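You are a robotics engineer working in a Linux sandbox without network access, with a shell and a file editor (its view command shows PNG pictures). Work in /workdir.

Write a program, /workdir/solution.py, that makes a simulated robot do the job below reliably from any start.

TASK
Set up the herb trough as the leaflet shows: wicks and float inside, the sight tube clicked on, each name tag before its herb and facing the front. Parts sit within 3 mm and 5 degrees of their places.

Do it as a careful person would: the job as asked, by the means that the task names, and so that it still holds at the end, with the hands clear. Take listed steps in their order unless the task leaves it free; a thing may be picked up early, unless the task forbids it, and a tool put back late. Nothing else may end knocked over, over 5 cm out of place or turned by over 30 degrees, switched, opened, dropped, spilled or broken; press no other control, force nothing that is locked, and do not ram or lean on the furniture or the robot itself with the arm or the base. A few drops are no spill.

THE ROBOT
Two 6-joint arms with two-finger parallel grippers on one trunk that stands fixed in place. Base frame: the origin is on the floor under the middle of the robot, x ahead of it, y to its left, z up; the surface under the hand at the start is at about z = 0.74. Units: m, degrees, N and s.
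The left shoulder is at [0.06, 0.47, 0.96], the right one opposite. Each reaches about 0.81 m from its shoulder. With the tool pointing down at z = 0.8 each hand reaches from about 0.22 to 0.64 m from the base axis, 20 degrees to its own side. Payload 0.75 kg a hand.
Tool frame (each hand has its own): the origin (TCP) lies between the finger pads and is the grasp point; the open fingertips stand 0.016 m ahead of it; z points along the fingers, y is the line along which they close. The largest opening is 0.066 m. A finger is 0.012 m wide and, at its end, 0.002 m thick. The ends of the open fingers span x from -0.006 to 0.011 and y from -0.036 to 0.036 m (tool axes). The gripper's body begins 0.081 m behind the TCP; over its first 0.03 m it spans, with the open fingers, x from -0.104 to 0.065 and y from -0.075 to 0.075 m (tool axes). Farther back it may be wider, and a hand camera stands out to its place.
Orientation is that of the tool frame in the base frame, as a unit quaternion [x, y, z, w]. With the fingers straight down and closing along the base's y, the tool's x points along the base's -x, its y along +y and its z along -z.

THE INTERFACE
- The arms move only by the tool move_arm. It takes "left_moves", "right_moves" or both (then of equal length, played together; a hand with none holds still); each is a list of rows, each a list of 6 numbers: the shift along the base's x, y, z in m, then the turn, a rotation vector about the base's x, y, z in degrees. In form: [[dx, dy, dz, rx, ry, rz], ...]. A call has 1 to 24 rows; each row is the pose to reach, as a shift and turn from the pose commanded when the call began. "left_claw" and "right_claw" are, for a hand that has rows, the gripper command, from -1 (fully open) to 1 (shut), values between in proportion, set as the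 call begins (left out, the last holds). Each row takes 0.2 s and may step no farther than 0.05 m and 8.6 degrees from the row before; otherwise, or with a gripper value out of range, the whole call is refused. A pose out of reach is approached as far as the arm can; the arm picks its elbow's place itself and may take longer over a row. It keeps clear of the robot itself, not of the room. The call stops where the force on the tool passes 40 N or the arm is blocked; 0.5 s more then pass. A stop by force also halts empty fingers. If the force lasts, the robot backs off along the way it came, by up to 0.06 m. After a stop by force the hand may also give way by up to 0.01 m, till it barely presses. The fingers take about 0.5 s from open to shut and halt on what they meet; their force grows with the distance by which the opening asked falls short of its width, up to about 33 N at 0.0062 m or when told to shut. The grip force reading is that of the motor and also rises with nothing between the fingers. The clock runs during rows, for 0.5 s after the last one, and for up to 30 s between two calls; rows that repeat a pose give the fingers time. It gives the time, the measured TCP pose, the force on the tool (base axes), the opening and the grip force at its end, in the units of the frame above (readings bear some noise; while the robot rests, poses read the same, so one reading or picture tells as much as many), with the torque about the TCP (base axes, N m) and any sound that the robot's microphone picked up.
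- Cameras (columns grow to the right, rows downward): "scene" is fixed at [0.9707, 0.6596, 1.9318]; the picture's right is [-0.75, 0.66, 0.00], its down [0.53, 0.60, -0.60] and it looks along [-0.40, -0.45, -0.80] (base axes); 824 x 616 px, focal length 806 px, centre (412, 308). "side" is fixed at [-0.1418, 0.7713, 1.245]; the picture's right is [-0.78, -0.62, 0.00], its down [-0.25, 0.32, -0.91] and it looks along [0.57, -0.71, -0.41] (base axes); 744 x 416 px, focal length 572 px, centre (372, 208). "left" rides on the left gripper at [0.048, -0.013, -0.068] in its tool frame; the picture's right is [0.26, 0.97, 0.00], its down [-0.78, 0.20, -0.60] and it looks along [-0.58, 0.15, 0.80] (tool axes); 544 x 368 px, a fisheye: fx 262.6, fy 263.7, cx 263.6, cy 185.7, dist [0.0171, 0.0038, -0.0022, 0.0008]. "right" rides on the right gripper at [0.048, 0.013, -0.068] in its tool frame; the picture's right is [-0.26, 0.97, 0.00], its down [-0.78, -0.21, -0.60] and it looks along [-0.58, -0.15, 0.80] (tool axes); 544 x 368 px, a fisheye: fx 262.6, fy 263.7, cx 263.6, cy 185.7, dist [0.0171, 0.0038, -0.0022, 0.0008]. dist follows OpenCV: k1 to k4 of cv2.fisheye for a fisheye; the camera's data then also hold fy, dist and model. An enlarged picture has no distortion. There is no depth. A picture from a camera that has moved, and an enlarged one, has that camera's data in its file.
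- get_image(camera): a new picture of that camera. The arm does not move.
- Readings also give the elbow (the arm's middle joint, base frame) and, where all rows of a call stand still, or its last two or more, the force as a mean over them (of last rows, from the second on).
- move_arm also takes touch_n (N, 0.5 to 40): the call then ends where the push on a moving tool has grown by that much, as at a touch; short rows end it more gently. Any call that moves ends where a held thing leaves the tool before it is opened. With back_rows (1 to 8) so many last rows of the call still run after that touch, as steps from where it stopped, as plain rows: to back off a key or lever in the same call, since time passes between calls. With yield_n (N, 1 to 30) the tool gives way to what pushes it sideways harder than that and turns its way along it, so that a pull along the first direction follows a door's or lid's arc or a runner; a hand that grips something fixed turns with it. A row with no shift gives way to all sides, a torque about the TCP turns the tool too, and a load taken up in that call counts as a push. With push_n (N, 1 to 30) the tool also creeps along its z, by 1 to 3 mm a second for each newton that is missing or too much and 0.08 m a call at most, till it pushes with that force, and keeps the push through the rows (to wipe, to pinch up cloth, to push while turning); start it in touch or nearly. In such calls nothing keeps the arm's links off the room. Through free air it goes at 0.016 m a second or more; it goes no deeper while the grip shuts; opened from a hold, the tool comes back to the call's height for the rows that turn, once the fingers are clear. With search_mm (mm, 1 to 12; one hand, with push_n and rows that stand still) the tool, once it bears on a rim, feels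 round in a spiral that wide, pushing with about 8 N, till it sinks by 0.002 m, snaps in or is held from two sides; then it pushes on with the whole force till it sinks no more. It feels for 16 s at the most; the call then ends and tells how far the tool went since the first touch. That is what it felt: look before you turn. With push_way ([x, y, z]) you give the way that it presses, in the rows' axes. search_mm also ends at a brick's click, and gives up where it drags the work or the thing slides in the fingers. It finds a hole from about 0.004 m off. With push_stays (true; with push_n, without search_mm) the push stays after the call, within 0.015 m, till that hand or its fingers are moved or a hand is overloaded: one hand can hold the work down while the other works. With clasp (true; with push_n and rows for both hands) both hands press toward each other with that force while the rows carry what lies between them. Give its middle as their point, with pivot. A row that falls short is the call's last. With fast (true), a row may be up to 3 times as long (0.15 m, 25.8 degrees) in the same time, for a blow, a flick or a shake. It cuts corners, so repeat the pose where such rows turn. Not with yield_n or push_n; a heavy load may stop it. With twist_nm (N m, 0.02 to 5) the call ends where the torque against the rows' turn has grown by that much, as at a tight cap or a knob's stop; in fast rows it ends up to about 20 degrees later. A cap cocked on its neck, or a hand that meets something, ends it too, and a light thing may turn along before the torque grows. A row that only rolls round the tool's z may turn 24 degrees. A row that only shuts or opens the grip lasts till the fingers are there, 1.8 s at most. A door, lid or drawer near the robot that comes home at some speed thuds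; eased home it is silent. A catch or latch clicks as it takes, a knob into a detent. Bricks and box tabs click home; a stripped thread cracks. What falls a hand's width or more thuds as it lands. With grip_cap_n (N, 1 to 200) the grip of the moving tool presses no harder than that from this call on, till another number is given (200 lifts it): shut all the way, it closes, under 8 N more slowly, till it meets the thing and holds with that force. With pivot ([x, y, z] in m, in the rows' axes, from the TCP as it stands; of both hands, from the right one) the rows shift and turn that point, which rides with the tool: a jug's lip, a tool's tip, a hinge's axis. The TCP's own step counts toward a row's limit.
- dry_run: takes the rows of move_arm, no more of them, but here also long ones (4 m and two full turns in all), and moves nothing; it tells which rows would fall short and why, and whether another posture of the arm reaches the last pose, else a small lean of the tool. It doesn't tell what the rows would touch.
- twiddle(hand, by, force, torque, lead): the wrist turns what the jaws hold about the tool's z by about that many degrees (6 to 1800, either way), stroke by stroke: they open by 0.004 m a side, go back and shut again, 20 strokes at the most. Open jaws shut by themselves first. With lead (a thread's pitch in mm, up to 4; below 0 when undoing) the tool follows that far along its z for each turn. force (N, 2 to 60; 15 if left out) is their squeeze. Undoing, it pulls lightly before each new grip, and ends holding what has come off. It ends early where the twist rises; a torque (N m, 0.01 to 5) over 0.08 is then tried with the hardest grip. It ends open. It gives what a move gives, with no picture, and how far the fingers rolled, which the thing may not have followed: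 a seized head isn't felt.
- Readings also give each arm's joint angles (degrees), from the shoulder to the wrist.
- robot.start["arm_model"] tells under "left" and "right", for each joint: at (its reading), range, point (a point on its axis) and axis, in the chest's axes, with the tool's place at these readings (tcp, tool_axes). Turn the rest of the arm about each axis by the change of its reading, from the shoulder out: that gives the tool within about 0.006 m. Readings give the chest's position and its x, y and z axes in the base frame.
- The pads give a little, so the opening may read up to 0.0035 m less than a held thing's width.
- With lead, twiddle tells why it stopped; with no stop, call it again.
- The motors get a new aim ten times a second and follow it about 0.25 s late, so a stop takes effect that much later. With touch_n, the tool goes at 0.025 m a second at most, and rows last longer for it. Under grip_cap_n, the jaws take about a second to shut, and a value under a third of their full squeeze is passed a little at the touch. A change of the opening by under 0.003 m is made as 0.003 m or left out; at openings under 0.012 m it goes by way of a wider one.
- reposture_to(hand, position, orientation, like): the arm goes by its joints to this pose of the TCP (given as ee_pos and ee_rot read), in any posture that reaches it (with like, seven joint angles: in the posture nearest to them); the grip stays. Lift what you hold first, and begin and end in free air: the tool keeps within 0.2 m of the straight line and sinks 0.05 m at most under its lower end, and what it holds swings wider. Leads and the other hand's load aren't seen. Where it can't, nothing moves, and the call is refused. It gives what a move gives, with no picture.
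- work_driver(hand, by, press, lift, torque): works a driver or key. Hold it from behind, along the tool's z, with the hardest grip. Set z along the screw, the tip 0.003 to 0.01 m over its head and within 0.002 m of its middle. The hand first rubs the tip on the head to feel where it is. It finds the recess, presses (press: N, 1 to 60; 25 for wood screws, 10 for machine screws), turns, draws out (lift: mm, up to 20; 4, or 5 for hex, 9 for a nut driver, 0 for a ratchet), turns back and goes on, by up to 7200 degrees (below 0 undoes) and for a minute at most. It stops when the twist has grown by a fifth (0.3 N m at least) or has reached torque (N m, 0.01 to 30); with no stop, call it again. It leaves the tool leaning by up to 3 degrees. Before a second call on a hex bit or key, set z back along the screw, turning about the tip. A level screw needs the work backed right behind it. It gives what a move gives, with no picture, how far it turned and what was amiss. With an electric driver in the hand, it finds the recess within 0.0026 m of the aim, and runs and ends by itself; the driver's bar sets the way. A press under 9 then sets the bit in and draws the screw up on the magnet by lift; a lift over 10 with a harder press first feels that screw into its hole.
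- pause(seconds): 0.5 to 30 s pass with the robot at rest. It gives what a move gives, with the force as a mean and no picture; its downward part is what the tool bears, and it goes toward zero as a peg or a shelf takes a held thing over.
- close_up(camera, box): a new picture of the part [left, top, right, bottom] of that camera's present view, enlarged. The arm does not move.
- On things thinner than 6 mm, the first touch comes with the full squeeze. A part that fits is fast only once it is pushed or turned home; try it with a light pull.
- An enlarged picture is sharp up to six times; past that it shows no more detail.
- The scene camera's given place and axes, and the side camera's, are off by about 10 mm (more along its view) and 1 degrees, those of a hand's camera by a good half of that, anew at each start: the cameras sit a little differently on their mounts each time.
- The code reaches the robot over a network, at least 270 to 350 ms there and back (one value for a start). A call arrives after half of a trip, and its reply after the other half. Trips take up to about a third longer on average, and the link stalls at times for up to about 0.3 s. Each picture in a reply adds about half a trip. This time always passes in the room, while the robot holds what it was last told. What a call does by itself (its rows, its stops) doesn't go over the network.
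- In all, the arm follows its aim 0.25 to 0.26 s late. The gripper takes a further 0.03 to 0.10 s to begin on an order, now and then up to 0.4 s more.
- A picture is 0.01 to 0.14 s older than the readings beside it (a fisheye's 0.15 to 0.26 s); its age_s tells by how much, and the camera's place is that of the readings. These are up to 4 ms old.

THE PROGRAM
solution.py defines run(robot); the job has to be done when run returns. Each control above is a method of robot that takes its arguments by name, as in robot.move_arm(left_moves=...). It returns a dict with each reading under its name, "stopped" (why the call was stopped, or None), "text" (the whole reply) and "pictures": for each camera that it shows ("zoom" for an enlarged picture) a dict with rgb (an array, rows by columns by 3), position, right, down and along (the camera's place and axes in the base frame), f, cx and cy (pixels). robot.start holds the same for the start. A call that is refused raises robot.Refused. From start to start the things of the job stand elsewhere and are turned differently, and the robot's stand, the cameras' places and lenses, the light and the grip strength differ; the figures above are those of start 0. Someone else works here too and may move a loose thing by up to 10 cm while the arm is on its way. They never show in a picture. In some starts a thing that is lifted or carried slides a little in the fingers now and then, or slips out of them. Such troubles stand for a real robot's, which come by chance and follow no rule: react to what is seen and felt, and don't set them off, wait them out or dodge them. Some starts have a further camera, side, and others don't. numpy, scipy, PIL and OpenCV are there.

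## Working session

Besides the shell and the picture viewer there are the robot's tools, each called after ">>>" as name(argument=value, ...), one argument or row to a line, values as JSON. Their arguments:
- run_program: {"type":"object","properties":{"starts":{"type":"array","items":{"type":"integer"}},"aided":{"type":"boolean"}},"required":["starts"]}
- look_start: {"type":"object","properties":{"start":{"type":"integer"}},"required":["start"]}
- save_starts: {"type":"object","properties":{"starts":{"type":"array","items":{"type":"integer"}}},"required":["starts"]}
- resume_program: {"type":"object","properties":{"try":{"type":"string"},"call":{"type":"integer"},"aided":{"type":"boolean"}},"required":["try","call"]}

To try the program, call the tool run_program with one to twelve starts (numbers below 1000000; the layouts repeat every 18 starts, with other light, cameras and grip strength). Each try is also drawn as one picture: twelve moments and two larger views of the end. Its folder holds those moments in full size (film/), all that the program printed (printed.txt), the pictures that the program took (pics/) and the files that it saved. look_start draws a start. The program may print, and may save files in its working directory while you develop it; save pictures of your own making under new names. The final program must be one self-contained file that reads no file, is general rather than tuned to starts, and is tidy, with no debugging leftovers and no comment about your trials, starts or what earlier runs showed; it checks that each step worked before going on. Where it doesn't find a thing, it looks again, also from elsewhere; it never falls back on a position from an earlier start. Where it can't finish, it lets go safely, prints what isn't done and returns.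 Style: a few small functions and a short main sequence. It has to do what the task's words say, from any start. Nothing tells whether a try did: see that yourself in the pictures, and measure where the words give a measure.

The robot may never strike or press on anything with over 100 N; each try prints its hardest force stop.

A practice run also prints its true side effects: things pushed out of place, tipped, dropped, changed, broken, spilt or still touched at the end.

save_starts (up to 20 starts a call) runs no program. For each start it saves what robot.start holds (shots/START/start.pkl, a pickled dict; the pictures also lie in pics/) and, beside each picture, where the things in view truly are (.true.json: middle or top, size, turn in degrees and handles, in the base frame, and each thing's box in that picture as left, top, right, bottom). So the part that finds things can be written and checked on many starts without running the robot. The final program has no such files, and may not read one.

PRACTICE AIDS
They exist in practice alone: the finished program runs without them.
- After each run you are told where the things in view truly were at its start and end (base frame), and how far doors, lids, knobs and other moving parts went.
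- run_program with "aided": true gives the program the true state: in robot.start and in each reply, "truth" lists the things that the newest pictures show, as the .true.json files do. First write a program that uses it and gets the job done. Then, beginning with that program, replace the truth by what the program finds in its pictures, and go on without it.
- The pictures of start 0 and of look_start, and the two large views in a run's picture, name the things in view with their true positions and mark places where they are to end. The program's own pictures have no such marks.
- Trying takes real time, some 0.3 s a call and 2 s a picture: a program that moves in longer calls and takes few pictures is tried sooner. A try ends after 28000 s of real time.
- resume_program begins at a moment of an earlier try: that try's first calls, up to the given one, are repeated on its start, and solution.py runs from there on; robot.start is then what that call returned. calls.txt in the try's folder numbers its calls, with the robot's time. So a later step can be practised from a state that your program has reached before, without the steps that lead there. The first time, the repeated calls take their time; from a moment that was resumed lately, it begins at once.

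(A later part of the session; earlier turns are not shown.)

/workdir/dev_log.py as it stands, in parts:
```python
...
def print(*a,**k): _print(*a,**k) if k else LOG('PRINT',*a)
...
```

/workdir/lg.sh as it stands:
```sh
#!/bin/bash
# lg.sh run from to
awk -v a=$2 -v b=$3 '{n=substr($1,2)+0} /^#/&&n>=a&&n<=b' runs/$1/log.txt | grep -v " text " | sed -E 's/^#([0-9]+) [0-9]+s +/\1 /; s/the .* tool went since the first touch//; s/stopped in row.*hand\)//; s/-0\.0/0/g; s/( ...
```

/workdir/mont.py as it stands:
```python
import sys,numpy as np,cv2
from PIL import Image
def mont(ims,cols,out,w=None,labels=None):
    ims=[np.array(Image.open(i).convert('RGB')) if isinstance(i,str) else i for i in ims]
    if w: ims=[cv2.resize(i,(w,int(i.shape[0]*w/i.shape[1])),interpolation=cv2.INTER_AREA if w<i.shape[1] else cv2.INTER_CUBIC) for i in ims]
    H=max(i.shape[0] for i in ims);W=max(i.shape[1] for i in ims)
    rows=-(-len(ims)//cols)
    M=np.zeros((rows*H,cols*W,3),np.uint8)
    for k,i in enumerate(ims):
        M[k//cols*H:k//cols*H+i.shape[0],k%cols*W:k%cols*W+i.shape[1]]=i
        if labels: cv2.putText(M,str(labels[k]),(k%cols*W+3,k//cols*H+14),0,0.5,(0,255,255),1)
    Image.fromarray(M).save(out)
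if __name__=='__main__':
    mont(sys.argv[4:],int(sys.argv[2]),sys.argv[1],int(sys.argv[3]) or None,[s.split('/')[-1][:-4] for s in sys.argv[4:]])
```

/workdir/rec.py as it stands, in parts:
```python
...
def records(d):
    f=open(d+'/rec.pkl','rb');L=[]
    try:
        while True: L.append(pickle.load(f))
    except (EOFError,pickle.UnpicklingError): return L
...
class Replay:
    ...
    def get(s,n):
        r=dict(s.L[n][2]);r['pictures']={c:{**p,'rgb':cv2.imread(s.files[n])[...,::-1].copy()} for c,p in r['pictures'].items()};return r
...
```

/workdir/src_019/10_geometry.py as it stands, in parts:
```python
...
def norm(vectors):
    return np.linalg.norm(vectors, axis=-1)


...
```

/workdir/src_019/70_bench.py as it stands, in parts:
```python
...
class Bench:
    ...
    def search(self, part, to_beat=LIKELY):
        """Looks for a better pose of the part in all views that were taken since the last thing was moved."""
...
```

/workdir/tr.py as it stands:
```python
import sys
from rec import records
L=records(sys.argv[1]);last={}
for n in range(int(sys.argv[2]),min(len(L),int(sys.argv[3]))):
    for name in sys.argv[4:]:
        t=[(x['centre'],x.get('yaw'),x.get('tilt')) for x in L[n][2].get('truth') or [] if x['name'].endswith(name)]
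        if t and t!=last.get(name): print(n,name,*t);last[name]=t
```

>>> run_program(
  starts=[103,131,140,101,125,90,91,93,94,96,98,99],
  aided=true,
)

```text
start 103: the program ran to its end; ended at 1469 s after 725 calls; force stops 0; side effects: none; picture: runs/025_start103/film.png
truly, at the start (base frame, m): herb trough middle [0.538, -0.017, 0.777], turned -90.0 degrees; trough deck middle [0.485, 0.355, 0.768], turned 2.0 degrees; basil pot middle [0.463, -0.293, 0.806], turned -1.0 degrees; basil name tag middle [0.613, -0.254, 0.769], turned -90.0 degrees; wick stick middle [0.381, 0.053, 0.761], turned 135.0 degrees; chives pot middle [0.565, -0.496, 0.797], turned -174.0 degrees; chives name tag middle [0.508, -0.255, 0.769], turned -90.0 degrees; wick stick middle [0.449, 0.008, 0.761], turned 170.0 degrees; sage pot middle [0.374, -0.433, 0.806], turned 10.0 degrees; sage name tag middle [0.403, -0.255, 0.769], turned -90.0 degrees; wick stick middle [0.364, 0.175, 0.77], turned -64.0 degrees; gauge float middle [0.534, 0.207, 0.793], turned 70.0 degrees; sight tube middle [0.61, 0.23, 0.774], turned 92.0 degrees; trough deck board middle [0.487, 0.3, 0.752], turned -88.0 degrees; herb pot board middle [0.508, -0.315, 0.752], turned -90.0 degrees
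truly, at the end (base frame, m): herb trough middle [0.481, -0.015, 0.777], turned -89.0 degrees; trough deck middle [0.481, -0.015, 0.809], turned -89.0 degrees; basil pot middle [0.494, 0.085, 0.834], turned 99.0 degrees; basil name tag middle [0.44, 0.084, 0.818], turned -89.0 degrees; wick stick middle [0.495, 0.005, 0.766], turned 63.0 degrees; chives pot middle [0.495, 0.005, 0.834], turned -83.0 degrees; chives name tag middle [0.44, 0.004, 0.818], turned -89.0 degrees; wick stick middle [0.494, 0.085, 0.766], turned 165.0 degrees; sage pot middle [0.496, -0.075, 0.834], turned 133.0 degrees; sage name tag middle [0.441, -0.076, 0.818], turned -89.0 degrees; wick stick middle [0.496, -0.075, 0.766], turned -156.0 degrees; gauge float middle [0.504, -0.132, 0.789], turned 129.0 degrees; sight tube middle [0.504, -0.133, 0.838], turned 147.0 degrees; trough deck board middle [0.487, 0.3, 0.752], turned -88.0 degrees; red sock middle [0.508, 0.525, 0.759], its own corners (two of the hem, then the upper outer ends) [[0.585, 0.537, 0.747], [0.481, 0.544, 0.741], [0.499, 0.512, 0.741], [0.496, 0.466, 0.743]], the middle of its top edge [0.533, 0.539, 0.797], 34% lying open; herb pot board middle [0.508, -0.315, 0.752], turned -90.0 degrees
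{'Trying again: the deck is not where it was expected.': 1, 'Trying again: the right arm does not reach there.': 1, 'The herb trough is set up.': 1}

start 131: the program ran to its end; ended at 1576 s after 764 calls; force stops 0; side effects: none; picture: runs/025_start131/film.png
truly, at the start (base frame, m): herb trough middle [0.54, -0.004, 0.777], turned -87.0 degrees; trough deck middle [0.483, 0.359, 0.768], turned 1.0 degrees; basil pot middle [0.696, -0.067, 0.769], turned -18.0 degrees; basil name tag middle [0.611, -0.254, 0.769], turned -86.0 degrees; wick stick middle [0.35, 0.074, 0.761], turned -71.0 degrees; chives pot middle [0.385, -0.098, 0.797], turned -85.0 degrees; chives name tag middle [0.506, -0.262, 0.769], turned -86.0 degrees; wick stick middle [0.506, 0.192, 0.77], turned 66.0 degrees; sage pot middle [0.661, -0.568, 0.769], turned -173.0 degrees; sage name tag middle [0.401, -0.269, 0.769], turned -86.0 degrees; wick stick middle [0.373, 0.142, 0.761], turned 145.0 degrees; gauge float middle [0.534, 0.229, 0.793], turned 91.0 degrees; sight tube middle [0.604, 0.23, 0.774], turned 91.0 degrees; trough deck board middle [0.483, 0.304, 0.752], turned -89.0 degrees; herb pot board middle [0.51, -0.321, 0.752], turned -86.0 degrees
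truly, at the end (base frame, m): herb trough middle [0.527, 0.018, 0.777], turned -85.0 degrees; trough deck middle [0.526, 0.019, 0.809], turned -85.0 degrees; basil pot middle [0.531, 0.12, 0.834], turned -97.0 degrees; basil name tag middle [0.476, 0.115, 0.818], turned -85.0 degrees; wick stick middle [0.546, -0.04, 0.766], turned -71.0 degrees; chives pot middle [0.538, 0.039, 0.834], turned -83.0 degrees; chives name tag middle [0.484, 0.035, 0.818], turned -85.0 degrees; wick stick middle [0.531, 0.119, 0.766], turned 88.0 degrees; sage pot middle [0.545, -0.038, 0.834], turned -54.0 degrees; sage name tag middle [0.491, -0.045, 0.818], turned -84.0 degrees; wick stick middle [0.539, 0.039, 0.766], turned 101.0 degrees; gauge float middle [0.559, -0.098, 0.789], turned 97.0 degrees; sight tube middle [0.559, -0.097, 0.838], turned 26.0 degrees; trough deck board middle [0.483, 0.304, 0.752], turned -89.0 degrees; red sock middle [0.508, 0.526, 0.759], its own corners (two of the hem, then the upper outer ends) [[0.584, 0.537, 0.747], [0.481, 0.544, 0.741], [0.499, 0.513, 0.741], [0.496, 0.466, 0.743]], the middle of its top edge [0.533, 0.539, 0.797], 34% lying open; herb pot board middle [0.511, -0.322, 0.752], turned -86.0 degrees
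{'Trying again: the chives pot is not where it was expected.': 1, 'Trying again: no free way was found for the right arm.': 1, 'The herb trough is set up.': 1}

start 140: the program ran to its end; ended at 1222 s after 614 calls; force stops 0; side effects: herb basil on the floor; picture: runs/025_start140/film.png
truly, at the start (base frame, m): herb trough middle [0.504, -0.105, 0.777], turned -85.0 degrees; trough deck middle [0.447, 0.265, 0.768], turned -2.0 degrees; basil pot middle [0.438, -0.606, 0.797], turned 114.0 degrees; basil name tag middle [0.553, -0.352, 0.769], turned -88.0 degrees; wick stick middle [0.319, 0.042, 0.761], turned 167.0 degrees; chives pot middle [0.532, -0.512, 0.806], turned -1.0 degrees; chives name tag middle [0.448, -0.355, 0.769], turned -88.0 degrees; wick stick middle [0.576, 0.057, 0.746], turned -3.0 degrees; sage pot middle [0.43, -0.452, 0.806], turned -42.0 degrees; sage name tag middle [0.344, -0.359, 0.769], turned -88.0 degrees; wick stick middle [0.602, -0.003, 0.761], turned 112.0 degrees; gauge float middle [0.492, 0.133, 0.793], turned 88.0 degrees; sight tube middle [0.562, 0.13, 0.774], turned 88.0 degrees; trough deck board middle [0.445, 0.21, 0.752], turned -92.0 degrees; herb pot board middle [0.451, -0.415, 0.752], turned -88.0 degrees; serviette middle [0.713, -0.439, 0.76], its own corners [[0.642, -0.475, 0.751], [0.669, -0.369, 0.758], [0.671, -0.386, 0.757], [0.787, -0.535, 0.741]], 25% lying open
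truly, at the end (base frame, m): herb trough middle [0.426, -0.113, 0.777], turned -86.0 degrees; trough deck middle [0.427, -0.114, 0.809], turned -86.0 degrees; basil pot middle [0.668, -0.658, 0.029], turned -2.0 degrees; basil name tag middle [0.553, -0.352, 0.769], turned -88.0 degrees; wick stick middle [0.443, -0.173, 0.766], turned 126.0 degrees; chives pot middle [0.532, -0.512, 0.806], turned -1.0 degrees; chives name tag middle [0.448, -0.355, 0.769], turned -88.0 degrees; wick stick middle [0.433, -0.013, 0.766], turned 158.0 degrees; sage pot middle [0.43, -0.452, 0.806], turned -42.0 degrees; sage name tag middle [0.344, -0.359, 0.769], turned -88.0 degrees; wick stick middle [0.438, -0.093, 0.766], turned 94.0 degrees; gauge float middle [0.456, -0.23, 0.789], turned -36.0 degrees; sight tube middle [0.456, -0.23, 0.838], turned -30.0 degrees; red sock middle [0.458, 0.425, 0.759], its own corners (two of the hem, then the upper outer ends) [[0.535, 0.437, 0.747], [0.431, 0.444, 0.741], [0.449, 0.412, 0.741], [0.446, 0.366, 0.743]], the middle of its top edge [0.483, 0.439, 0.797], 34% lying open; herb pot board middle [0.451, -0.415, 0.752], turned -88.0 degrees; trough deck board middle [0.445, 0.21, 0.752], turned -92.0 degrees
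{'Trying again: the basil pot slides in the fingers.': 1, 'Trying again: the basil pot slipped from the fingers.': 1, 'Given up: the basil pot was not found within reach. Not in place: basil pot, chives pot, sage pot, basil tag, chives tag, sage tag': 1}

start 101: the program ran to its end; ended at 771 s after 442 calls; force stops 0; side effects: none; picture: runs/025_start101/film.png
truly, at the start (base frame, m): herb trough middle [0.484, -0.071, 0.777], turned -95.0 degrees; trough deck middle [0.471, 0.319, 0.768], turned 0.0 degrees; basil pot middle [0.685, -0.546, 0.797], turned -180.0 degrees; basil name tag middle [0.56, -0.31, 0.769], turned -90.0 degrees; wick stick middle [0.273, -0.013, 0.761], turned 95.0 degrees; chives pot middle [0.455, -0.581, 0.797], turned -53.0 degrees; chives name tag middle [0.455, -0.31, 0.769], turned -90.0 degrees; wick stick middle [0.628, 0.105, 0.761], turned -20.0 degrees; sage pot middle [0.3, -0.154, 0.797], turned -86.0 degrees; sage name tag middle [0.35, -0.31, 0.769], turned -90.0 degrees; wick stick middle [0.311, 0.065, 0.761], turned -37.0 degrees; gauge float middle [0.52, 0.189, 0.793], turned 90.0 degrees; sight tube middle [0.587, 0.176, 0.774], turned -95.0 degrees; trough deck board middle [0.471, 0.264, 0.752], turned -90.0 degrees; herb pot board middle [0.455, -0.37, 0.752], turned -90.0 degrees
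truly, at the end (base frame, m): herb trough middle [0.488, -0.069, 0.777], turned -95.0 degrees; trough deck middle [0.489, -0.068, 0.809], turned -95.0 degrees; basil pot middle [0.511, 0.032, 0.834], turned -90.0 degrees; basil name tag middle [0.457, 0.036, 0.818], turned -95.0 degrees; wick stick middle [0.497, -0.129, 0.766], turned 86.0 degrees; chives pot middle [0.504, -0.049, 0.834], turned 100.0 degrees; chives name tag middle [0.45, -0.045, 0.818], turned -95.0 degrees; wick stick middle [0.511, 0.03, 0.766], turned 11.0 degrees; sage pot middle [0.498, -0.128, 0.834], turned 26.0 degrees; sage name tag middle [0.443, -0.124, 0.818], turned -95.0 degrees; wick stick middle [0.504, -0.05, 0.766], turned -129.0 degrees; gauge float middle [0.5, -0.188, 0.789], turned 137.0 degrees; sight tube middle [0.501, -0.187, 0.838], turned 116.0 degrees; red sock middle [0.458, 0.476, 0.759], its own corners (two of the hem, then the upper outer ends) [[0.534, 0.487, 0.747], [0.431, 0.494, 0.741], [0.449, 0.463, 0.741], [0.446, 0.416, 0.743]], the middle of its top edge [0.483, 0.489, 0.797], 34% lying open; herb pot board middle [0.455, -0.37, 0.752], turned -90.0 degrees; trough deck board middle [0.471, 0.264, 0.752], turned -90.0 degrees
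{'The herb trough is set up.': 1}

start 125: the program ran to its end; ended at 1195 s after 605 calls; force stops 0; side effects: none; picture: runs/025_start125/film.png
truly, at the start (base frame, m): herb trough middle [0.536, -0.013, 0.777], turned -97.0 degrees; trough deck middle [0.497, 0.363, 0.768], turned -3.0 degrees; basil pot middle [0.619, -0.388, 0.806], turned 172.0 degrees; basil name tag middle [0.603, -0.279, 0.769], turned -92.0 degrees; wick stick middle [0.622, 0.159, 0.751], turned 164.0 degrees; chives pot middle [0.697, -0.481, 0.797], turned 57.0 degrees; chives name tag middle [0.498, -0.275, 0.769], turned -92.0 degrees; wick stick middle [0.357, 0.103, 0.761], turned -85.0 degrees; sage pot middle [0.406, -0.573, 0.769], turned -178.0 degrees; sage name tag middle [0.393, -0.27, 0.769], turned -92.0 degrees; wick stick middle [0.367, 0.014, 0.761], turned 106.0 degrees; gauge float middle [0.545, 0.213, 0.793], turned 50.0 degrees; sight tube middle [0.593, 0.219, 0.774], turned 120.0 degrees; trough deck board middle [0.493, 0.308, 0.752], turned -93.0 degrees; herb pot board middle [0.496, -0.335, 0.752], turned -92.0 degrees
truly, at the end (base frame, m): herb trough middle [0.538, -0.012, 0.777], turned -97.0 degrees; trough deck middle [0.538, -0.013, 0.809], turned -97.0 degrees; basil pot middle [0.563, 0.085, 0.834], turned 118.0 degrees; basil name tag middle [0.511, 0.091, 0.818], turned -97.0 degrees; wick stick middle [0.564, 0.085, 0.766], turned 4.0 degrees; chives pot middle [0.555, 0.005, 0.834], turned 126.0 degrees; chives name tag middle [0.5, 0.012, 0.818], turned -97.0 degrees; wick stick middle [0.544, -0.074, 0.766], turned -121.0 degrees; sage pot middle [0.545, -0.074, 0.834], turned -96.0 degrees; sage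 name tag middle [0.491, -0.068, 0.818], turned -97.0 degrees; wick stick middle [0.554, 0.006, 0.766], turned 67.0 degrees; gauge float middle [0.546, -0.132, 0.789], turned -7.0 degrees; sight tube middle [0.546, -0.133, 0.838], turned 88.0 degrees; trough deck board middle [0.493, 0.308, 0.752], turned -93.0 degrees; herb pot board middle [0.496, -0.335, 0.752], turned -92.0 degrees; red sock middle [0.508, 0.526, 0.759], its own corners (two of the hem, then the upper outer ends) [[0.584, 0.537, 0.747], [0.481, 0.544, 0.741], [0.499, 0.513, 0.741], [0.496, 0.466, 0.743]], the middle of its top edge [0.533, 0.539, 0.797], 34% lying open
{'The herb trough is set up.': 1}

start 90: the program ran to its end; ended at 935 s after 538 calls; force stops 0; side effects: none; picture: runs/025_start90/film.png
truly, at the start (base frame, m): herb trough middle [0.494, -0.009, 0.777], turned -87.0 degrees; trough deck middle [0.455, 0.355, 0.768], turned 0.0 degrees; basil pot middle [0.492, -0.382, 0.806], turned -18.0 degrees; basil name tag middle [0.564, -0.259, 0.769], turned -89.0 degrees; wick stick middle [0.382, -0.031, 0.761], turned 120.0 degrees; chives pot middle [0.312, -0.474, 0.797], turned -28.0 degrees; chives name tag middle [0.459, -0.261, 0.769], turned -89.0 degrees; wick stick middle [0.556, 0.482, 0.761], turned 31.0 degrees; sage pot middle [0.405, -0.267, 0.806], turned 90.0 degrees; sage name tag middle [0.354, -0.262, 0.769], turned -89.0 degrees; wick stick middle [0.556, 0.179, 0.77], turned 42.0 degrees; gauge float middle [0.509, 0.214, 0.793], turned -15.0 degrees; sight tube middle [0.575, 0.225, 0.774], turned 90.0 degrees; herb pot board middle [0.46, -0.321, 0.752], turned -89.0 degrees; trough deck board middle [0.455, 0.3, 0.752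], turned -90.0 degrees; herb trough leaflet middle [0.746, -0.037, 0.873], turned -89.0 degrees
truly, at the end (base frame, m): herb trough middle [0.493, -0.011, 0.777], turned -87.0 degrees; trough deck middle [0.492, -0.011, 0.809], turned -87.0 degrees; basil pot middle [0.502, 0.09, 0.834], turned 112.0 degrees; basil name tag middle [0.448, 0.086, 0.818], turned -87.0 degrees; wick stick middle [0.51, -0.07, 0.766], turned 84.0 degrees; chives pot middle [0.506, 0.009, 0.834], turned 106.0 degrees; chives name tag middle [0.452, 0.007, 0.818], turned -88.0 degrees; wick stick middle [0.506, 0.01, 0.766], turned 114.0 degrees; sage pot middle [0.511, -0.07, 0.834], turned -87.0 degrees; sage name tag middle [0.455, -0.073, 0.818], turned -87.0 degrees; wick stick middle [0.503, 0.09, 0.766], turned 180.0 degrees; gauge float middle [0.521, -0.128, 0.789], turned 55.0 degrees; sight tube middle [0.52, -0.128, 0.838], turned -146.0 degrees; herb pot board middle [0.46, -0.321, 0.752], turned -89.0 degrees; red sock middle [0.458, 0.526, 0.759], its own corners (two of the hem, then the upper outer ends) [[0.534, 0.537, 0.747], [0.431, 0.544, 0.741], [0.449, 0.513, 0.741], [0.446, 0.466, 0.743]], the middle of its top edge [0.483, 0.539, 0.797], 34% lying open; trough deck board middle [0.455, 0.3, 0.752], turned -90.0 degrees
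{'The herb trough is set up.': 1}

start 91: the program ran to its end; ended at 930 s after 538 calls; force stops 0; side effects: none; picture: runs/025_start91/film.png
truly, at the start (base frame, m): herb trough middle [0.443, -0.023, 0.777], turned -88.0 degrees; trough deck middle [0.423, 0.386, 0.768], turned 7.0 degrees; basil pot middle [0.484, -0.477, 0.797], turned 83.0 degrees; basil name tag middle [0.51, -0.26, 0.769], turned -90.0 degrees; wick stick middle [0.346, 0.103, 0.761], turned 147.0 degrees; chives pot middle [0.324, -0.124, 0.797], turned -17.0 degrees; chives name tag middle [0.405, -0.26, 0.769], turned -90.0 degrees; wick stick middle [0.355, 0.166, 0.746], turned -7.0 degrees; sage pot middle [0.371, -0.485, 0.797], turned -162.0 degrees; sage name tag middle [0.3, -0.26, 0.769], turned -90.0 degrees; wick stick middle [0.308, 0.279, 0.77], turned 18.0 degrees; gauge float middle [0.468, 0.239, 0.793], turned 91.0 degrees; sight tube middle [0.547, 0.233, 0.774], turned 145.0 degrees; herb pot board middle [0.405, -0.32, 0.752], turned -90.0 degrees; trough deck board middle [0.417, 0.313, 0.752], turned -89.0 degrees
truly, at the end (base frame, m): herb trough middle [0.443, -0.022, 0.777], turned -88.0 degrees; trough deck middle [0.444, -0.021, 0.809], turned -88.0 degrees; basil pot middle [0.456, 0.08, 0.834], turned -153.0 degrees; basil name tag middle [0.401, 0.077, 0.818], turned -88.0 degrees; wick stick middle [0.457, -0.001, 0.766], turned 119.0 degrees; chives pot middle [0.458, 0.0, 0.834], turned 103.0 degrees; chives name tag middle [0.403, -0.003, 0.818], turned -88.0 degrees; wick stick middle [0.454, 0.079, 0.766], turned 137.0 degrees; sage pot middle [0.46, -0.081, 0.834], turned -150.0 degrees; sage name tag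 middle [0.406, -0.082, 0.818], turned -87.0 degrees; wick stick middle [0.459, -0.082, 0.766], turned -145.0 degrees; gauge float middle [0.469, -0.139, 0.789], turned 19.0 degrees; sight tube middle [0.47, -0.138, 0.838], turned 46.0 degrees; red sock middle [0.408, 0.526, 0.759], its own corners (two of the hem, then the upper outer ends) [[0.484, 0.537, 0.747], [0.381, 0.544, 0.741], [0.399, 0.513, 0.741], [0.396, 0.466, 0.743]], the middle of its top edge [0.433, 0.539, 0.797], 34% lying open; herb pot board middle [0.405, -0.32, 0.752], turned -90.0 degrees; trough deck board middle [0.417, 0.313, 0.752], turned -89.0 degrees
{'The herb trough is set up.': 1}

start 93: the program ran to its end; ended at 864 s after 479 calls; force stops 0; side effects: none; picture: runs/025_start93/film.png
truly, at the start (base frame, m): herb trough middle [0.437, -0.016, 0.777], turned -92.0 degrees; trough deck middle [0.413, 0.368, 0.768], turned 4.0 degrees; basil pot middle [0.548, -0.483, 0.797], turned -158.0 degrees; basil name tag middle [0.513, -0.262, 0.769], turned -88.0 degrees; wick stick middle [0.24, 0.077, 0.761], turned -113.0 degrees; chives pot middle [0.293, -0.01, 0.797], turned -57.0 degrees; chives name tag middle [0.408, -0.265, 0.769], turned -88.0 degrees; wick stick middle [0.346, 0.151, 0.761], turned -4.0 degrees; sage pot middle [0.29, -0.406, 0.806], turned 160.0 degrees; sage name tag middle [0.303, -0.268, 0.769], turned -88.0 degrees; wick stick middle [0.583, 0.283, 0.77], turned -93.0 degrees; gauge float middle [0.465, 0.254, 0.793], turned -141.0 degrees; sight tube middle [0.542, 0.246, 0.774], turned 94.0 degrees; herb pot board middle [0.41, -0.325, 0.752], turned -88.0 degrees; trough deck board middle [0.417, 0.313, 0.752], turned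 -86.0 degrees; serviette middle [0.663, -0.339, 0.76], its own corners [[0.592, -0.375, 0.751], [0.619, -0.269, 0.758], [0.621, -0.286, 0.757], [0.737, -0.435, 0.741]], 25% lying open
truly, at the end (base frame, m): herb trough middle [0.439, -0.017, 0.777], turned -92.0 degrees; trough deck middle [0.439, -0.016, 0.809], turned -92.0 degrees; basil pot middle [0.456, 0.084, 0.834], turned -55.0 degrees; basil name tag middle [0.401, 0.085, 0.818], turned -91.0 degrees; wick stick middle [0.451, -0.077, 0.766], turned 104.0 degrees; chives pot middle [0.453, 0.004, 0.834], turned -82.0 degrees; chives name tag middle [0.4, 0.005, 0.818], turned -92.0 degrees; wick stick middle [0.454, 0.003, 0.766], turned -12.0 degrees; sage pot middle [0.452, -0.076, 0.834], turned -150.0 degrees; sage name tag middle [0.397, -0.074, 0.818], turned -92.0 degrees; wick stick middle [0.456, 0.083, 0.766], turned -72.0 degrees; gauge float middle [0.457, -0.135, 0.789], turned -49.0 degrees; sight tube middle [0.457, -0.135, 0.838], turned 40.0 degrees; red sock middle [0.408, 0.525, 0.759], its own corners (two of the hem, then the upper outer ends) [[0.485, 0.537, 0.747], [0.381, 0.544, 0.741], [0.399, 0.512, 0.741], [0.396, 0.466, 0.743]], the middle of its top edge [0.433, 0.539, 0.797], 34% lying open; herb pot board middle [0.409, -0.325, 0.752], turned -88.0 degrees; trough deck board middle [0.417, 0.313, 0.752], turned -86.0 degrees
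{'The herb trough is set up.': 1}

start 94: the program ran to its end; ended at 822 s after 454 calls; force stops 0; side effects: none; picture: runs/025_start94/film.png
truly, at the start (base frame, m): herb trough middle [0.499, -0.056, 0.777], turned -88.0 degrees; trough deck middle [0.475, 0.309, 0.768], turned -2.0 degrees; basil pot middle [0.401, -0.332, 0.806], turned 101.0 degrees; basil name tag middle [0.555, -0.311, 0.769], turned -86.0 degrees; wick stick middle [0.306, -0.021, 0.761], turned 164.0 degrees; chives pot middle [0.574, -0.41, 0.806], turned -65.0 degrees; chives name tag middle [0.45, -0.319, 0.769], turned -86.0 degrees; wick stick middle [0.37, -0.045, 0.761], turned 109.0 degrees; sage pot middle [0.467, -0.485, 0.806], turned 3.0 degrees; sage name tag middle [0.346, -0.327, 0.769], turned -86.0 degrees; wick stick middle [0.372, 0.166, 0.77], turned 160.0 degrees; gauge float middle [0.516, 0.164, 0.793], turned -163.0 degrees; sight tube middle [0.589, 0.174, 0.774], turned 88.0 degrees; herb pot board middle [0.455, -0.379, 0.752], turned -86.0 degrees; trough deck board middle [0.472, 0.254, 0.752], turned -92.0 degrees
truly, at the end (base frame, m): herb trough middle [0.499, -0.057, 0.777], turned -89.0 degrees; trough deck middle [0.5, -0.057, 0.809], turned -89.0 degrees; basil pot middle [0.511, 0.043, 0.834], turned -139.0 degrees; basil name tag middle [0.458, 0.042, 0.818], turned -89.0 degrees; wick stick middle [0.515, -0.117, 0.766], turned 58.0 degrees; chives pot middle [0.514, -0.036, 0.834], turned 56.0 degrees; chives name tag middle [0.459, -0.038, 0.818], turned -89.0 degrees; wick stick middle [0.513, -0.036, 0.766], turned 66.0 degrees; sage pot middle [0.515, -0.117, 0.834], turned 167.0 degrees; sage name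 tag middle [0.462, -0.117, 0.818], turned -88.0 degrees; wick stick middle [0.511, 0.044, 0.766], turned 136.0 degrees; gauge float middle [0.524, -0.174, 0.789], turned 157.0 degrees; sight tube middle [0.525, -0.174, 0.838], turned 67.0 degrees; herb pot board middle [0.455, -0.379, 0.752], turned -86.0 degrees; red sock middle [0.458, 0.475, 0.759], its own corners (two of the hem, then the upper outer ends) [[0.535, 0.487, 0.747], [0.431, 0.494, 0.741], [0.449, 0.462, 0.741], [0.446, 0.416, 0.743]], the middle of its top edge [0.483, 0.489, 0.797], 34% lying open; trough deck board middle [0.472, 0.254, 0.752], turned -92.0 degrees
{'Trying again: the right arm does not reach there.': 1, 'The herb trough is set up.': 1}

start 96: the program ran to its end; ended at 844 s after 492 calls; force stops 0; side effects: none; picture: runs/025_start96/film.png
truly, at the start (base frame, m): herb trough middle [0.493, -0.026, 0.777], turned -88.0 degrees; trough deck middle [0.467, 0.361, 0.768], turned 0.0 degrees; basil pot middle [0.613, -0.165, 0.797], turned -18.0 degrees; basil name tag middle [0.555, -0.262, 0.769], turned -89.0 degrees; wick stick middle [0.556, 0.264, 0.77], turned 95.0 degrees; chives pot middle [0.511, -0.445, 0.806], turned 10.0 degrees; chives name tag middle [0.45, -0.263, 0.769], turned -89.0 degrees; wick stick middle [0.614, 0.07, 0.761], turned 25.0 degrees; sage pot middle [0.368, -0.424, 0.806], turned 34.0 degrees; sage name tag middle [0.345, -0.265, 0.769], turned -89.0 degrees; wick stick middle [0.638, 0.121, 0.761], turned -103.0 degrees; gauge float middle [0.516, 0.231, 0.793], turned 90.0 degrees; sight tube middle [0.586, 0.23, 0.774], turned 90.0 degrees; red sock middle [0.458, 0.525, 0.759], its own corners (two of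 the hem, then the upper outer ends) [[0.535, 0.537, 0.747], [0.431, 0.544, 0.741], [0.449, 0.512, 0.741], [0.446, 0.466, 0.743]], the middle of its top edge [0.483, 0.539, 0.797], 34% lying open; herb pot board middle [0.451, -0.323, 0.752], turned -89.0 degrees; trough deck board middle [0.467, 0.306, 0.752], turned -90.0 degrees
truly, at the end (base frame, m): herb trough middle [0.47, -0.029, 0.777], turned -89.0 degrees; trough deck middle [0.471, -0.028, 0.809], turned -89.0 degrees; basil pot middle [0.483, 0.073, 0.834], turned -45.0 degrees; basil name tag middle [0.429, 0.071, 0.818], turned -89.0 degrees; wick stick middle [0.486, -0.089, 0.766], turned -61.0 degrees; chives pot middle [0.485, -0.007, 0.834], turned 101.0 degrees; chives name tag middle [0.43, -0.009, 0.818], turned -89.0 degrees; wick stick middle [0.484, -0.008, 0.766], turned -1.0 degrees; sage pot middle [0.487, -0.088, 0.834], turned -131.0 degrees; sage name tag middle [0.432, -0.089, 0.818], turned -88.0 degrees; wick stick middle [0.482, 0.072, 0.766], turned -74.0 degrees; gauge float middle [0.496, -0.146, 0.789], turned 172.0 degrees; sight tube middle [0.496, -0.145, 0.838], turned 84.0 degrees; herb pot board middle [0.451, -0.324, 0.752], turned -89.0 degrees; red sock middle [0.458, 0.525, 0.759], its own corners (two of the hem, then the upper outer ends) [[0.535, 0.537, 0.747], [0.431, 0.544, 0.741], [0.449, 0.512, 0.741], [0.446, 0.466, 0.743]], the middle of its top edge [0.483, 0.539, 0.797], 34% lying open; trough deck board middle [0.467, 0.306, 0.752], turned -90.0 degrees
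{'The herb trough is set up.': 1}

start 98: the program ran to its end; ended at 1381 s after 702 calls; force stops 0; side effects: none; picture: runs/025_start98/film.png
truly, at the start (base frame, m): herb trough middle [0.444, -0.053, 0.777], turned -90.0 degrees; trough deck middle [0.405, 0.305, 0.768], turned 0.0 degrees; basil pot middle [0.481, -0.474, 0.806], turned 0.0 degrees; basil name tag middle [0.508, -0.326, 0.769], turned -94.0 degrees; wick stick middle [0.289, -0.089, 0.761], turned -27.0 degrees; chives pot middle [0.347, -0.356, 0.806], turned -93.0 degrees; chives name tag middle [0.403, -0.318, 0.769], turned -94.0 degrees; wick stick middle [0.57, 0.061, 0.761], turned 111.0 degrees; sage pot middle [0.305, -0.545, 0.797], turned 74.0 degrees; sage name tag middle [0.299, -0.311, 0.769], turned -94.0 degrees; wick stick middle [0.304, -0.045, 0.761], turned 25.0 degrees; gauge float middle [0.455, 0.175, 0.793], turned 90.0 degrees; sight tube middle [0.512, 0.183, 0.774], turned -85.0 degrees; herb pot board middle [0.399, -0.378, 0.752], turned -94.0 degrees; trough deck board middle [0.405, 0.25, 0.752], turned -90.0 degrees; herb trough leaflet middle [0.705, -0.045, 0.873], turned -90.0 degrees
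truly, at the end (base frame, m): herb trough middle [0.445, -0.049, 0.777], turned -90.0 degrees; trough deck middle [0.446, -0.048, 0.809], turned -90.0 degrees; basil pot middle [0.46, 0.053, 0.834], turned 122.0 degrees; basil name tag middle [0.405, 0.052, 0.818], turned -90.0 degrees; wick stick middle [0.46, -0.108, 0.766], turned -1.0 degrees; chives pot middle [0.46, -0.027, 0.834], turned 41.0 degrees; chives name tag middle [0.406, -0.028, 0.818], turned -90.0 degrees; wick stick middle [0.459, 0.052, 0.766], turned -100.0 degrees; sage pot middle [0.461, -0.107, 0.834], turned 144.0 degrees; sage name tag middle [0.406, -0.108, 0.818], turned -90.0 degrees; wick stick middle [0.46, -0.028, 0.766], turned -18.0 degrees; gauge float middle [0.468, -0.167, 0.789], turned -12.0 degrees; sight tube middle [0.468, -0.166, 0.838], turned -110.0 degrees; herb pot board middle [0.399, -0.378, 0.752], turned -94.0 degrees; red sock middle [0.408, 0.475, 0.759], its own corners (two of the hem, then the upper outer ends) [[0.485, 0.487, 0.747], [0.381, 0.494, 0.741], [0.399, 0.462, 0.741], [0.396, 0.416, 0.743]], the middle of its top edge [0.433, 0.489, 0.797], 34% lying open; trough deck board middle [0.405, 0.25, 0.752], turned -90.0 degrees
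{'Trying again: the wick seems out of reach.': 1, 'The herb trough is set up.': 1}

start 99: the program ran to its end; ended at 1241 s after 665 calls; force stops 0; side effects: none; picture: runs/025_start99/film.png
truly, at the start (base frame, m): herb trough middle [0.552, 0.005, 0.777], turned -92.0 degrees; trough deck middle [0.505, 0.355, 0.768], turned 0.0 degrees; basil pot middle [0.569, -0.349, 0.806], turned 23.0 degrees; basil name tag middle [0.625, -0.264, 0.769], turned -90.0 degrees; wick stick middle [0.467, 0.247, 0.77], turned 74.0 degrees; chives pot middle [0.489, -0.501, 0.797], turned 20.0 degrees; chives name tag middle [0.52, -0.264, 0.769], turned -90.0 degrees; wick stick middle [0.423, 0.061, 0.761], turned -144.0 degrees; sage pot middle [0.35, -0.103, 0.797], turned 61.0 degrees; sage name tag middle [0.415, -0.264, 0.769], turned -90.0 degrees; wick stick middle [0.647, 0.18, 0.77], turned -3.0 degrees; gauge float middle [0.555, 0.225, 0.793], turned 90.0 degrees; sight tube middle [0.625, 0.225, 0.774], turned 90.0 degrees; trough deck board middle [0.505, 0.3, 0.752], turned -90.0 degrees; herb pot board middle [0.52, -0.324, 0.752], turned -90.0 degrees
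truly, at the end (base frame, m): herb trough middle [0.557, 0.003, 0.777], turned -92.0 degrees; trough deck middle [0.557, 0.003, 0.809], turned -92.0 degrees; basil pot middle [0.575, 0.101, 0.834], turned 28.0 degrees; basil name tag middle [0.52, 0.103, 0.818], turned -92.0 degrees; wick stick middle [0.574, 0.102, 0.766], turned 41.0 degrees; chives pot middle [0.571, 0.023, 0.834], turned 159.0 degrees; chives name tag middle [0.517, 0.023, 0.818], turned -92.0 degrees; wick stick middle [0.569, -0.057, 0.766], turned -110.0 degrees; sage pot middle [0.57, -0.057, 0.834], turned -43.0 degrees; sage name tag middle [0.516, -0.056, 0.818], turned -92.0 degrees; wick stick middle [0.572, 0.023, 0.766], turned -6.0 degrees; gauge float middle [0.575, -0.115, 0.789], turned 46.0 degrees; sight tube middle [0.575, -0.116, 0.838], turned 136.0 degrees; red sock middle [0.508, 0.526, 0.759], its own corners (two of the hem, then the upper outer ends) [[0.584, 0.537, 0.747], [0.481, 0.544, 0.741], [0.499, 0.513, 0.741], [0.496, 0.466, 0.743]], the middle of its top edge [0.533, 0.539, 0.797], 34% lying open; trough deck board middle [0.505, 0.3, 0.752], turned -90.0 degrees; herb pot board middle [0.52, -0.324, 0.752], turned -90.0 degrees
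{'Trying again: the wick seems out of reach.': 1, 'The herb trough is set up.': 1}
```

```bash
cd /workdir; grep -h PRINT runs/025_start{140,103,131,94,98,99}/log.txt | cut -c1-120; grep -E " plan | room " runs/025_start140/log.txt | sed 's/ cpu.*//' | cut -c1-220; python3 tr.py runs/025_start140 0 800 "basil pot" | head -40; python3 tr.py runs/025_start103 0 800 "herb trough" | awk -F'[][,]' '{if (($2-l)^2>1e-5) print; l=$2}'
```

```text
#404 809s PRINT Trying again: the basil pot slides in the fingers.
#434 884s PRINT Trying again: the basil pot slipped from the fingers.
#614 1222s PRINT Given up: the basil pot was not found within reach. Not in place: basil pot, chives pot, sage pot, basi
#335 709s PRINT Trying again: the deck is not where it was expected.
#393 845s PRINT Trying again: the right arm does not reach there.
#724 1464s PRINT The herb trough is set up.
#379 759s PRINT Trying again: the chives pot is not where it was expected.
#560 1194s PRINT Trying again: no free way was found for the right arm.
#763 1572s PRINT The herb trough is set up.
#112 220s PRINT Trying again: the right arm does not reach there.
#453 816s PRINT The herb trough is set up.
#329 683s PRINT Trying again: the wick seems out of reach.
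#701 1376s PRINT The herb trough is set up.
#152 322s PRINT Trying again: the wick seems out of reach.
#664 1236s PRINT The herb trough is set up.
#91 226s plan wick 1.0 r w12 l4/e55>l4/e63 [0.523, -0.16, 0.746]
#113 261s plan wick inf
#113 261s room [inf, 4.1, 4.7, 7.2] 0.03 []
#113 261s plan trough 1.0 r w11 l0/e67>l0/e75 [0.473, -0.102, 0.742]
#130 304s plan wick 4.0 l w12 l45/e46>l44/e51 [0.487, -0.084, 0.746]
#130 304s room [4.0, 3.7, 4.2, 7.2] 0.03 []
#155 346s plan wick 7.8 l w12 l-22/e41>l-19/e84 [0.294, -0.051, 0.746] r w12 l-40/e113>l49/e76 [0.481, -0.005, 0.745]
#155 346s room [5.4, 5.8, 6.5, 10.0] 0 ['float', 'sight tube']
#175 385s plan wick 3.2 r w12 l-40/e113>l49/e76 [0.481, -0.005, 0.745]
#175 385s room [3.2, 3.9, 6.6, inf] 0 []
#211 451s plan float 2.0 l w4 l0/e61>l0/e57 [0.294, -0.03, 0.74] r w4 l0/e78>l0/e70 [0.51, -0.217, 0.746]
#233 488s plan float 1.0 r w4 l0/e77>l0/e70 [0.51, -0.217, 0.746]
#264 549s plan deck inf
#264 549s room [inf, 3.6, 3.9, 6.3] 0.03 []
#264 549s plan trough 1.0 r w11 l0/e74>l0/e81 [0.447, -0.102, 0.74]
#286 595s plan deck 3.6 l w31 l45/e90>l45/e42 [0.452, -0.106, 0.798]
#286 595s room [3.6, 3.0, 3.4] 0.03 []
#286 595s plan trough 1.0 r w11 l0/e80>l0/e87 [0.422, -0.106, 0.74]
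#304 636s plan deck 2.7 l w31 l45/e90>l45/e48 [0.424, -0.11, 0.798]
#348 711s plan sight tube 2.0 l w22 l9/e51>l10/e72 [0.294, -0.012, 0.74] r w22 l0/e74>l0/e88 [0.456, -0.227, 0.813]
#368 744s plan sight tube 1.0 r w22 l0/e74>l0/e88 [0.456, -0.227, 0.813]
#395 791s plan basil pot 1.0 r w58 l9/e103>l10/e54 [0.433, -0.01, 0.777]
#424 861s plan basil pot 1.0 r w58 l10/e111>l10/e55 [0.434, -0.013, 0.776]
0 basil pot ([0.438, -0.606, 0.797], 114.0, 0)
403 basil pot ([0.436, -0.604, 0.802], 112.0, 1)
404 basil pot ([0.437, -0.605, 0.798], 113.0, 1)
405 basil pot ([0.438, -0.605, 0.797], 113.0, 0)
406 basil pot ([0.439, -0.605, 0.797], 113.0, 0)
431 basil pot ([0.439, -0.606, 0.797], 113.0, 0)
432 basil pot ([0.437, -0.606, 0.824], 113.0, 0)
434 basil pot ([0.632, -0.666, 0.058], 68.0, 58)
435 basil pot ([0.668, -0.658, 0.029], -2.0, 90)
0 herb trough ([0.538, -0.017, 0.777], -90.0, 0)
256 herb trough ([0.526, -0.008, 0.777], -85.0, 0)
289 herb trough ([0.524, -0.012, 0.777], -93.0, 0)
321 herb trough ([0.497, -0.016, 0.777], -93.0, 0)
384 herb trough ([0.492, -0.014, 0.777], -91.0, 0)
396 herb trough ([0.48, -0.015, 0.777], -89.0, 0)
```

```bash
cd /workdir && cat > t_slip.py <<'E'
import glob,re,numpy as np
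from rec import records
for d in sorted(glob.glob('runs/0[12]*_start*')):
    try: lines=open(d+'/log.txt').readlines()
    except Exception: continue
    S=[l for l in lines if 'slipped' in l and 'PRINT' in l]
    if not S or int(d[5:8])<14: continue
    L=records(d)
    for l in S:
        n=int(l.split()[0][1:]);name=re.search('the (.*) slipped',l).group(1);k=L[n][1];arm='left' if 'left_moves' in k else 'right'
        if 'push_n' in k: continue
        def T(n):
            t=[x for x in L[n][2].get('truth') or [] if name in x['name'] and 'board' not in x['name']]
            if not t: return None
            t=min(t,key=lambda x:np.linalg.norm(np.subtract(x['centre'],L[n][2].get(arm+'_ee_pos',[0,0,0]))));return t['centre'],t['tilt']
        m=max(i for i in range(n) if L[i][0]=='move_arm')
        a,b=np.array(L[m][2][arm+'_ee_pos']),np.array(L[n][2][arm+'_ee_pos'])
        print(d[5:],n,name,a.round(2),'moved',(b-a).round(2),re.search(r'row \d+|$',L[n][2]['stopped'] or '').group(0),'/',len(k[arm+'_moves']),'->',T(min(n+3,len(L)-1)))
E
python3 t_slip.py; python3 - <<'E'
from rec import records
import numpy as np
L=records('runs/025_start140');print(np.round(L[434][1]['right_moves'],3)[:,:3].tolist())
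for n in range(400,407): print(n,L[n][0],L[n][2].get('right_ee_pos'),L[n][2].get('right_finger_gap'))
E
./lg.sh 025_start140 395 436; python3 mont.py v/a.png 2 700 runs/025_start140/pics/000_scene.png runs/025_start140/dbg/404_hold_basilpot.jpg
```

```text
015_start23 290 deck [0.42 0.37 0.82] moved [ 0. -0.  0.] row 1 / 18 -> ([0.484, 0.355, 0.768], 0)
015_start27 236 deck [0.45 0.37 0.82] moved [ 0.1  -0.18  0.06] row 12 / 19 -> ([0.563, 0.192, 0.759], 3)
015_start27 265 deck [0.52 0.24 0.8 ] moved [-0.02  0.01  0.12] row 5 / 14 -> ([0.525, 0.203, 0.76], 3)
015_start27 324 deck [0.56 0.07 0.84] moved [-0.01 -0.01  0.03] row 4 / 5 -> ([0.528, -0.01, 0.825], 17)
015_start31 386 basil pot [ 0.46 -0.29  0.84] moved [-0.01  0.07  0.04] row 5 / 16 -> ([0.478, -0.277, 0.806], 0)
016_start43 201 deck [0.54 0.29 0.82] moved [-0.01  0.    0.04] row 3 / 24 -> ([0.468, 0.322, 0.768], 0)
016_start44 340 sage pot [ 0.31 -0.54  0.83] moved [0.13 0.1  0.05] row 7 / 22 -> ([0.392, -0.494, 0.806], 0)
016_start48 233 deck [0.44 0.38 0.81] moved [ 0.11 -0.23  0.07] row 15 / 21 -> ([0.612, 0.144, 0.779], 31)
016_start50 347 deck [ 0.45 -0.06  0.82] moved [0.   0.   0.04] row 7 / 7 -> ([0.449, -0.118, 0.809], 0)
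017_start68 355 deck [0.38 0.27 0.8 ] moved [ 0.06 -0.22  0.07] row 12 / 18 -> ([0.54, 0.116, 0.757], 5)
017_start71 439 sage pot [ 0.33 -0.18  0.77] moved [0.   0.   0.04] row 5 / 5 -> ([0.341, -0.169, 0.769], 96)
017_start71 475 sage pot [ 0.34 -0.18  0.8 ] moved [0.06 0.02 0.06] row 9 / 24 -> ([0.432, -0.132, 0.769], 90)
019_start100 394 chives pot [ 0.44 -0.48  0.8 ] moved [-0.   -0.    0.03] row 5 / 5 -> ([0.436, -0.484, 0.797], 0)
019_start107 274 deck [0.43 0.38 0.77] moved [ 0.   -0.    0.03] row 5 / 5 -> ([0.497, 0.364, 0.768], 0)
019_start83 213 deck [0.41 0.33 0.81] moved [ 0.08 -0.17  0.06] row 10 / 19 -> ([0.508, 0.175, 0.786], 34)
019_start83 377 chives pot [ 0.46 -0.58  0.83] moved [0.07 0.12 0.02] row 9 / 24 -> ([0.506, -0.611, 0.769], 90)
025_start140 434 basil pot [ 0.44 -0.6   0.83] moved [-0.02  0.01  0.13] row 5 / 24 -> ([0.668, -0.658, 0.029], 90)
[[-0.006, -0.001, 0.03], [-0.011, 0.001, 0.063], [-0.02, 0.004, 0.095], [-0.031, 0.007, 0.127], [-0.013, 0.026, 0.12], [0.004, 0.044, 0.12], [0.02, 0.063, 0.12], [0.034, 0.083, 0.119], [0.048, 0.106, 0.118], [0.06, 0.129, 0.116], [0.071, 0.154, 0.115], [0.08, 0.18, 0.113], [0.087, 0.208, 0.111], [0.092, 0.236, 0.108], [0.096, 0.265, 0.105], [0.097, 0.295, 0.102], [0.097, 0.325, 0.099], [0.094, 0.356, 0.096], [0.089, 0.387, 0.092], [0.082, 0.418, 0.088], [0.072, 0.449, 0.084], [0.06, 0.479, 0.079], [0.046, 0.509, 0.075], [0.03, 0.539, 0.07]]
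400 move_arm [0.4379, -0.6056, 0.8045] 0.0659
401 move_arm [0.4384, -0.6056, 0.8002] 0.0659
402 move_arm [0.4386, -0.6054, 0.8] 0.0572
403 move_arm [0.4375, -0.6043, 0.83] 0.049
404 close_up None None
405 move_arm [0.4391, -0.6045, 0.8301] 0.0378
406 move_arm [0.4396, -0.6047, 0.8298] 0.0374
395 confirm deck 1 .92 (.3 .3 0|.0 .0 0)
395 confirm sight tube 1 .97 (.2 .0 .8|0 .1 -.1)
395 holds sight tube (0 .3 .8|-.1 0 -.1)
395 holds sight tube (0 .3 .8|-.1 0 -.1)
395 plan basil pot 1.0 r w58 l9/e103>l10/e54 [0.433, 01, .777]
398 confirm basil pot 1 .96 (-.3 .3 -.1|-.1 .1 -.4)
401 at (.6 -.4 .0|.0 -.2 -.1) [0. . 3.]
402 grip gap 57.2 26.0
404 hold basil pot 1 .00 (.0 0 .0|0 0 0)
404 PRINT Trying again: the basil pot slides in the fingers.
417 confirm deck 3 .99 (0 -.2 .3|-.1 .1 -.1)
417 confirm deck 3 .99 (-.1 0 .1|0 .1 0)
424 confirm deck 3 .93 (1.2 -2.7 -.5|-.1 -.1 .0)
424 confirm basil pot 3 .80 (-.9 .1 -29.7|0 .6 -1.9)
424 plan basil pot 1.0 r w58 l10/e111>l10/e55 [0.434, 013, .776]
427 confirm basil pot 1 .92 (.1 -.2 0|0 .0 -.4)
430 at (.7 -.4 .2|.1 -.2 .0) [ 2. -.  3.] 4.6 8.7
431 grip gap 56.5 25.2
433 hold basil pot 1 .95 (.3 -.2 .0|.0 .4 -.1)
434 PRINT Trying again: the basil pot slipped from the fingers.
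```

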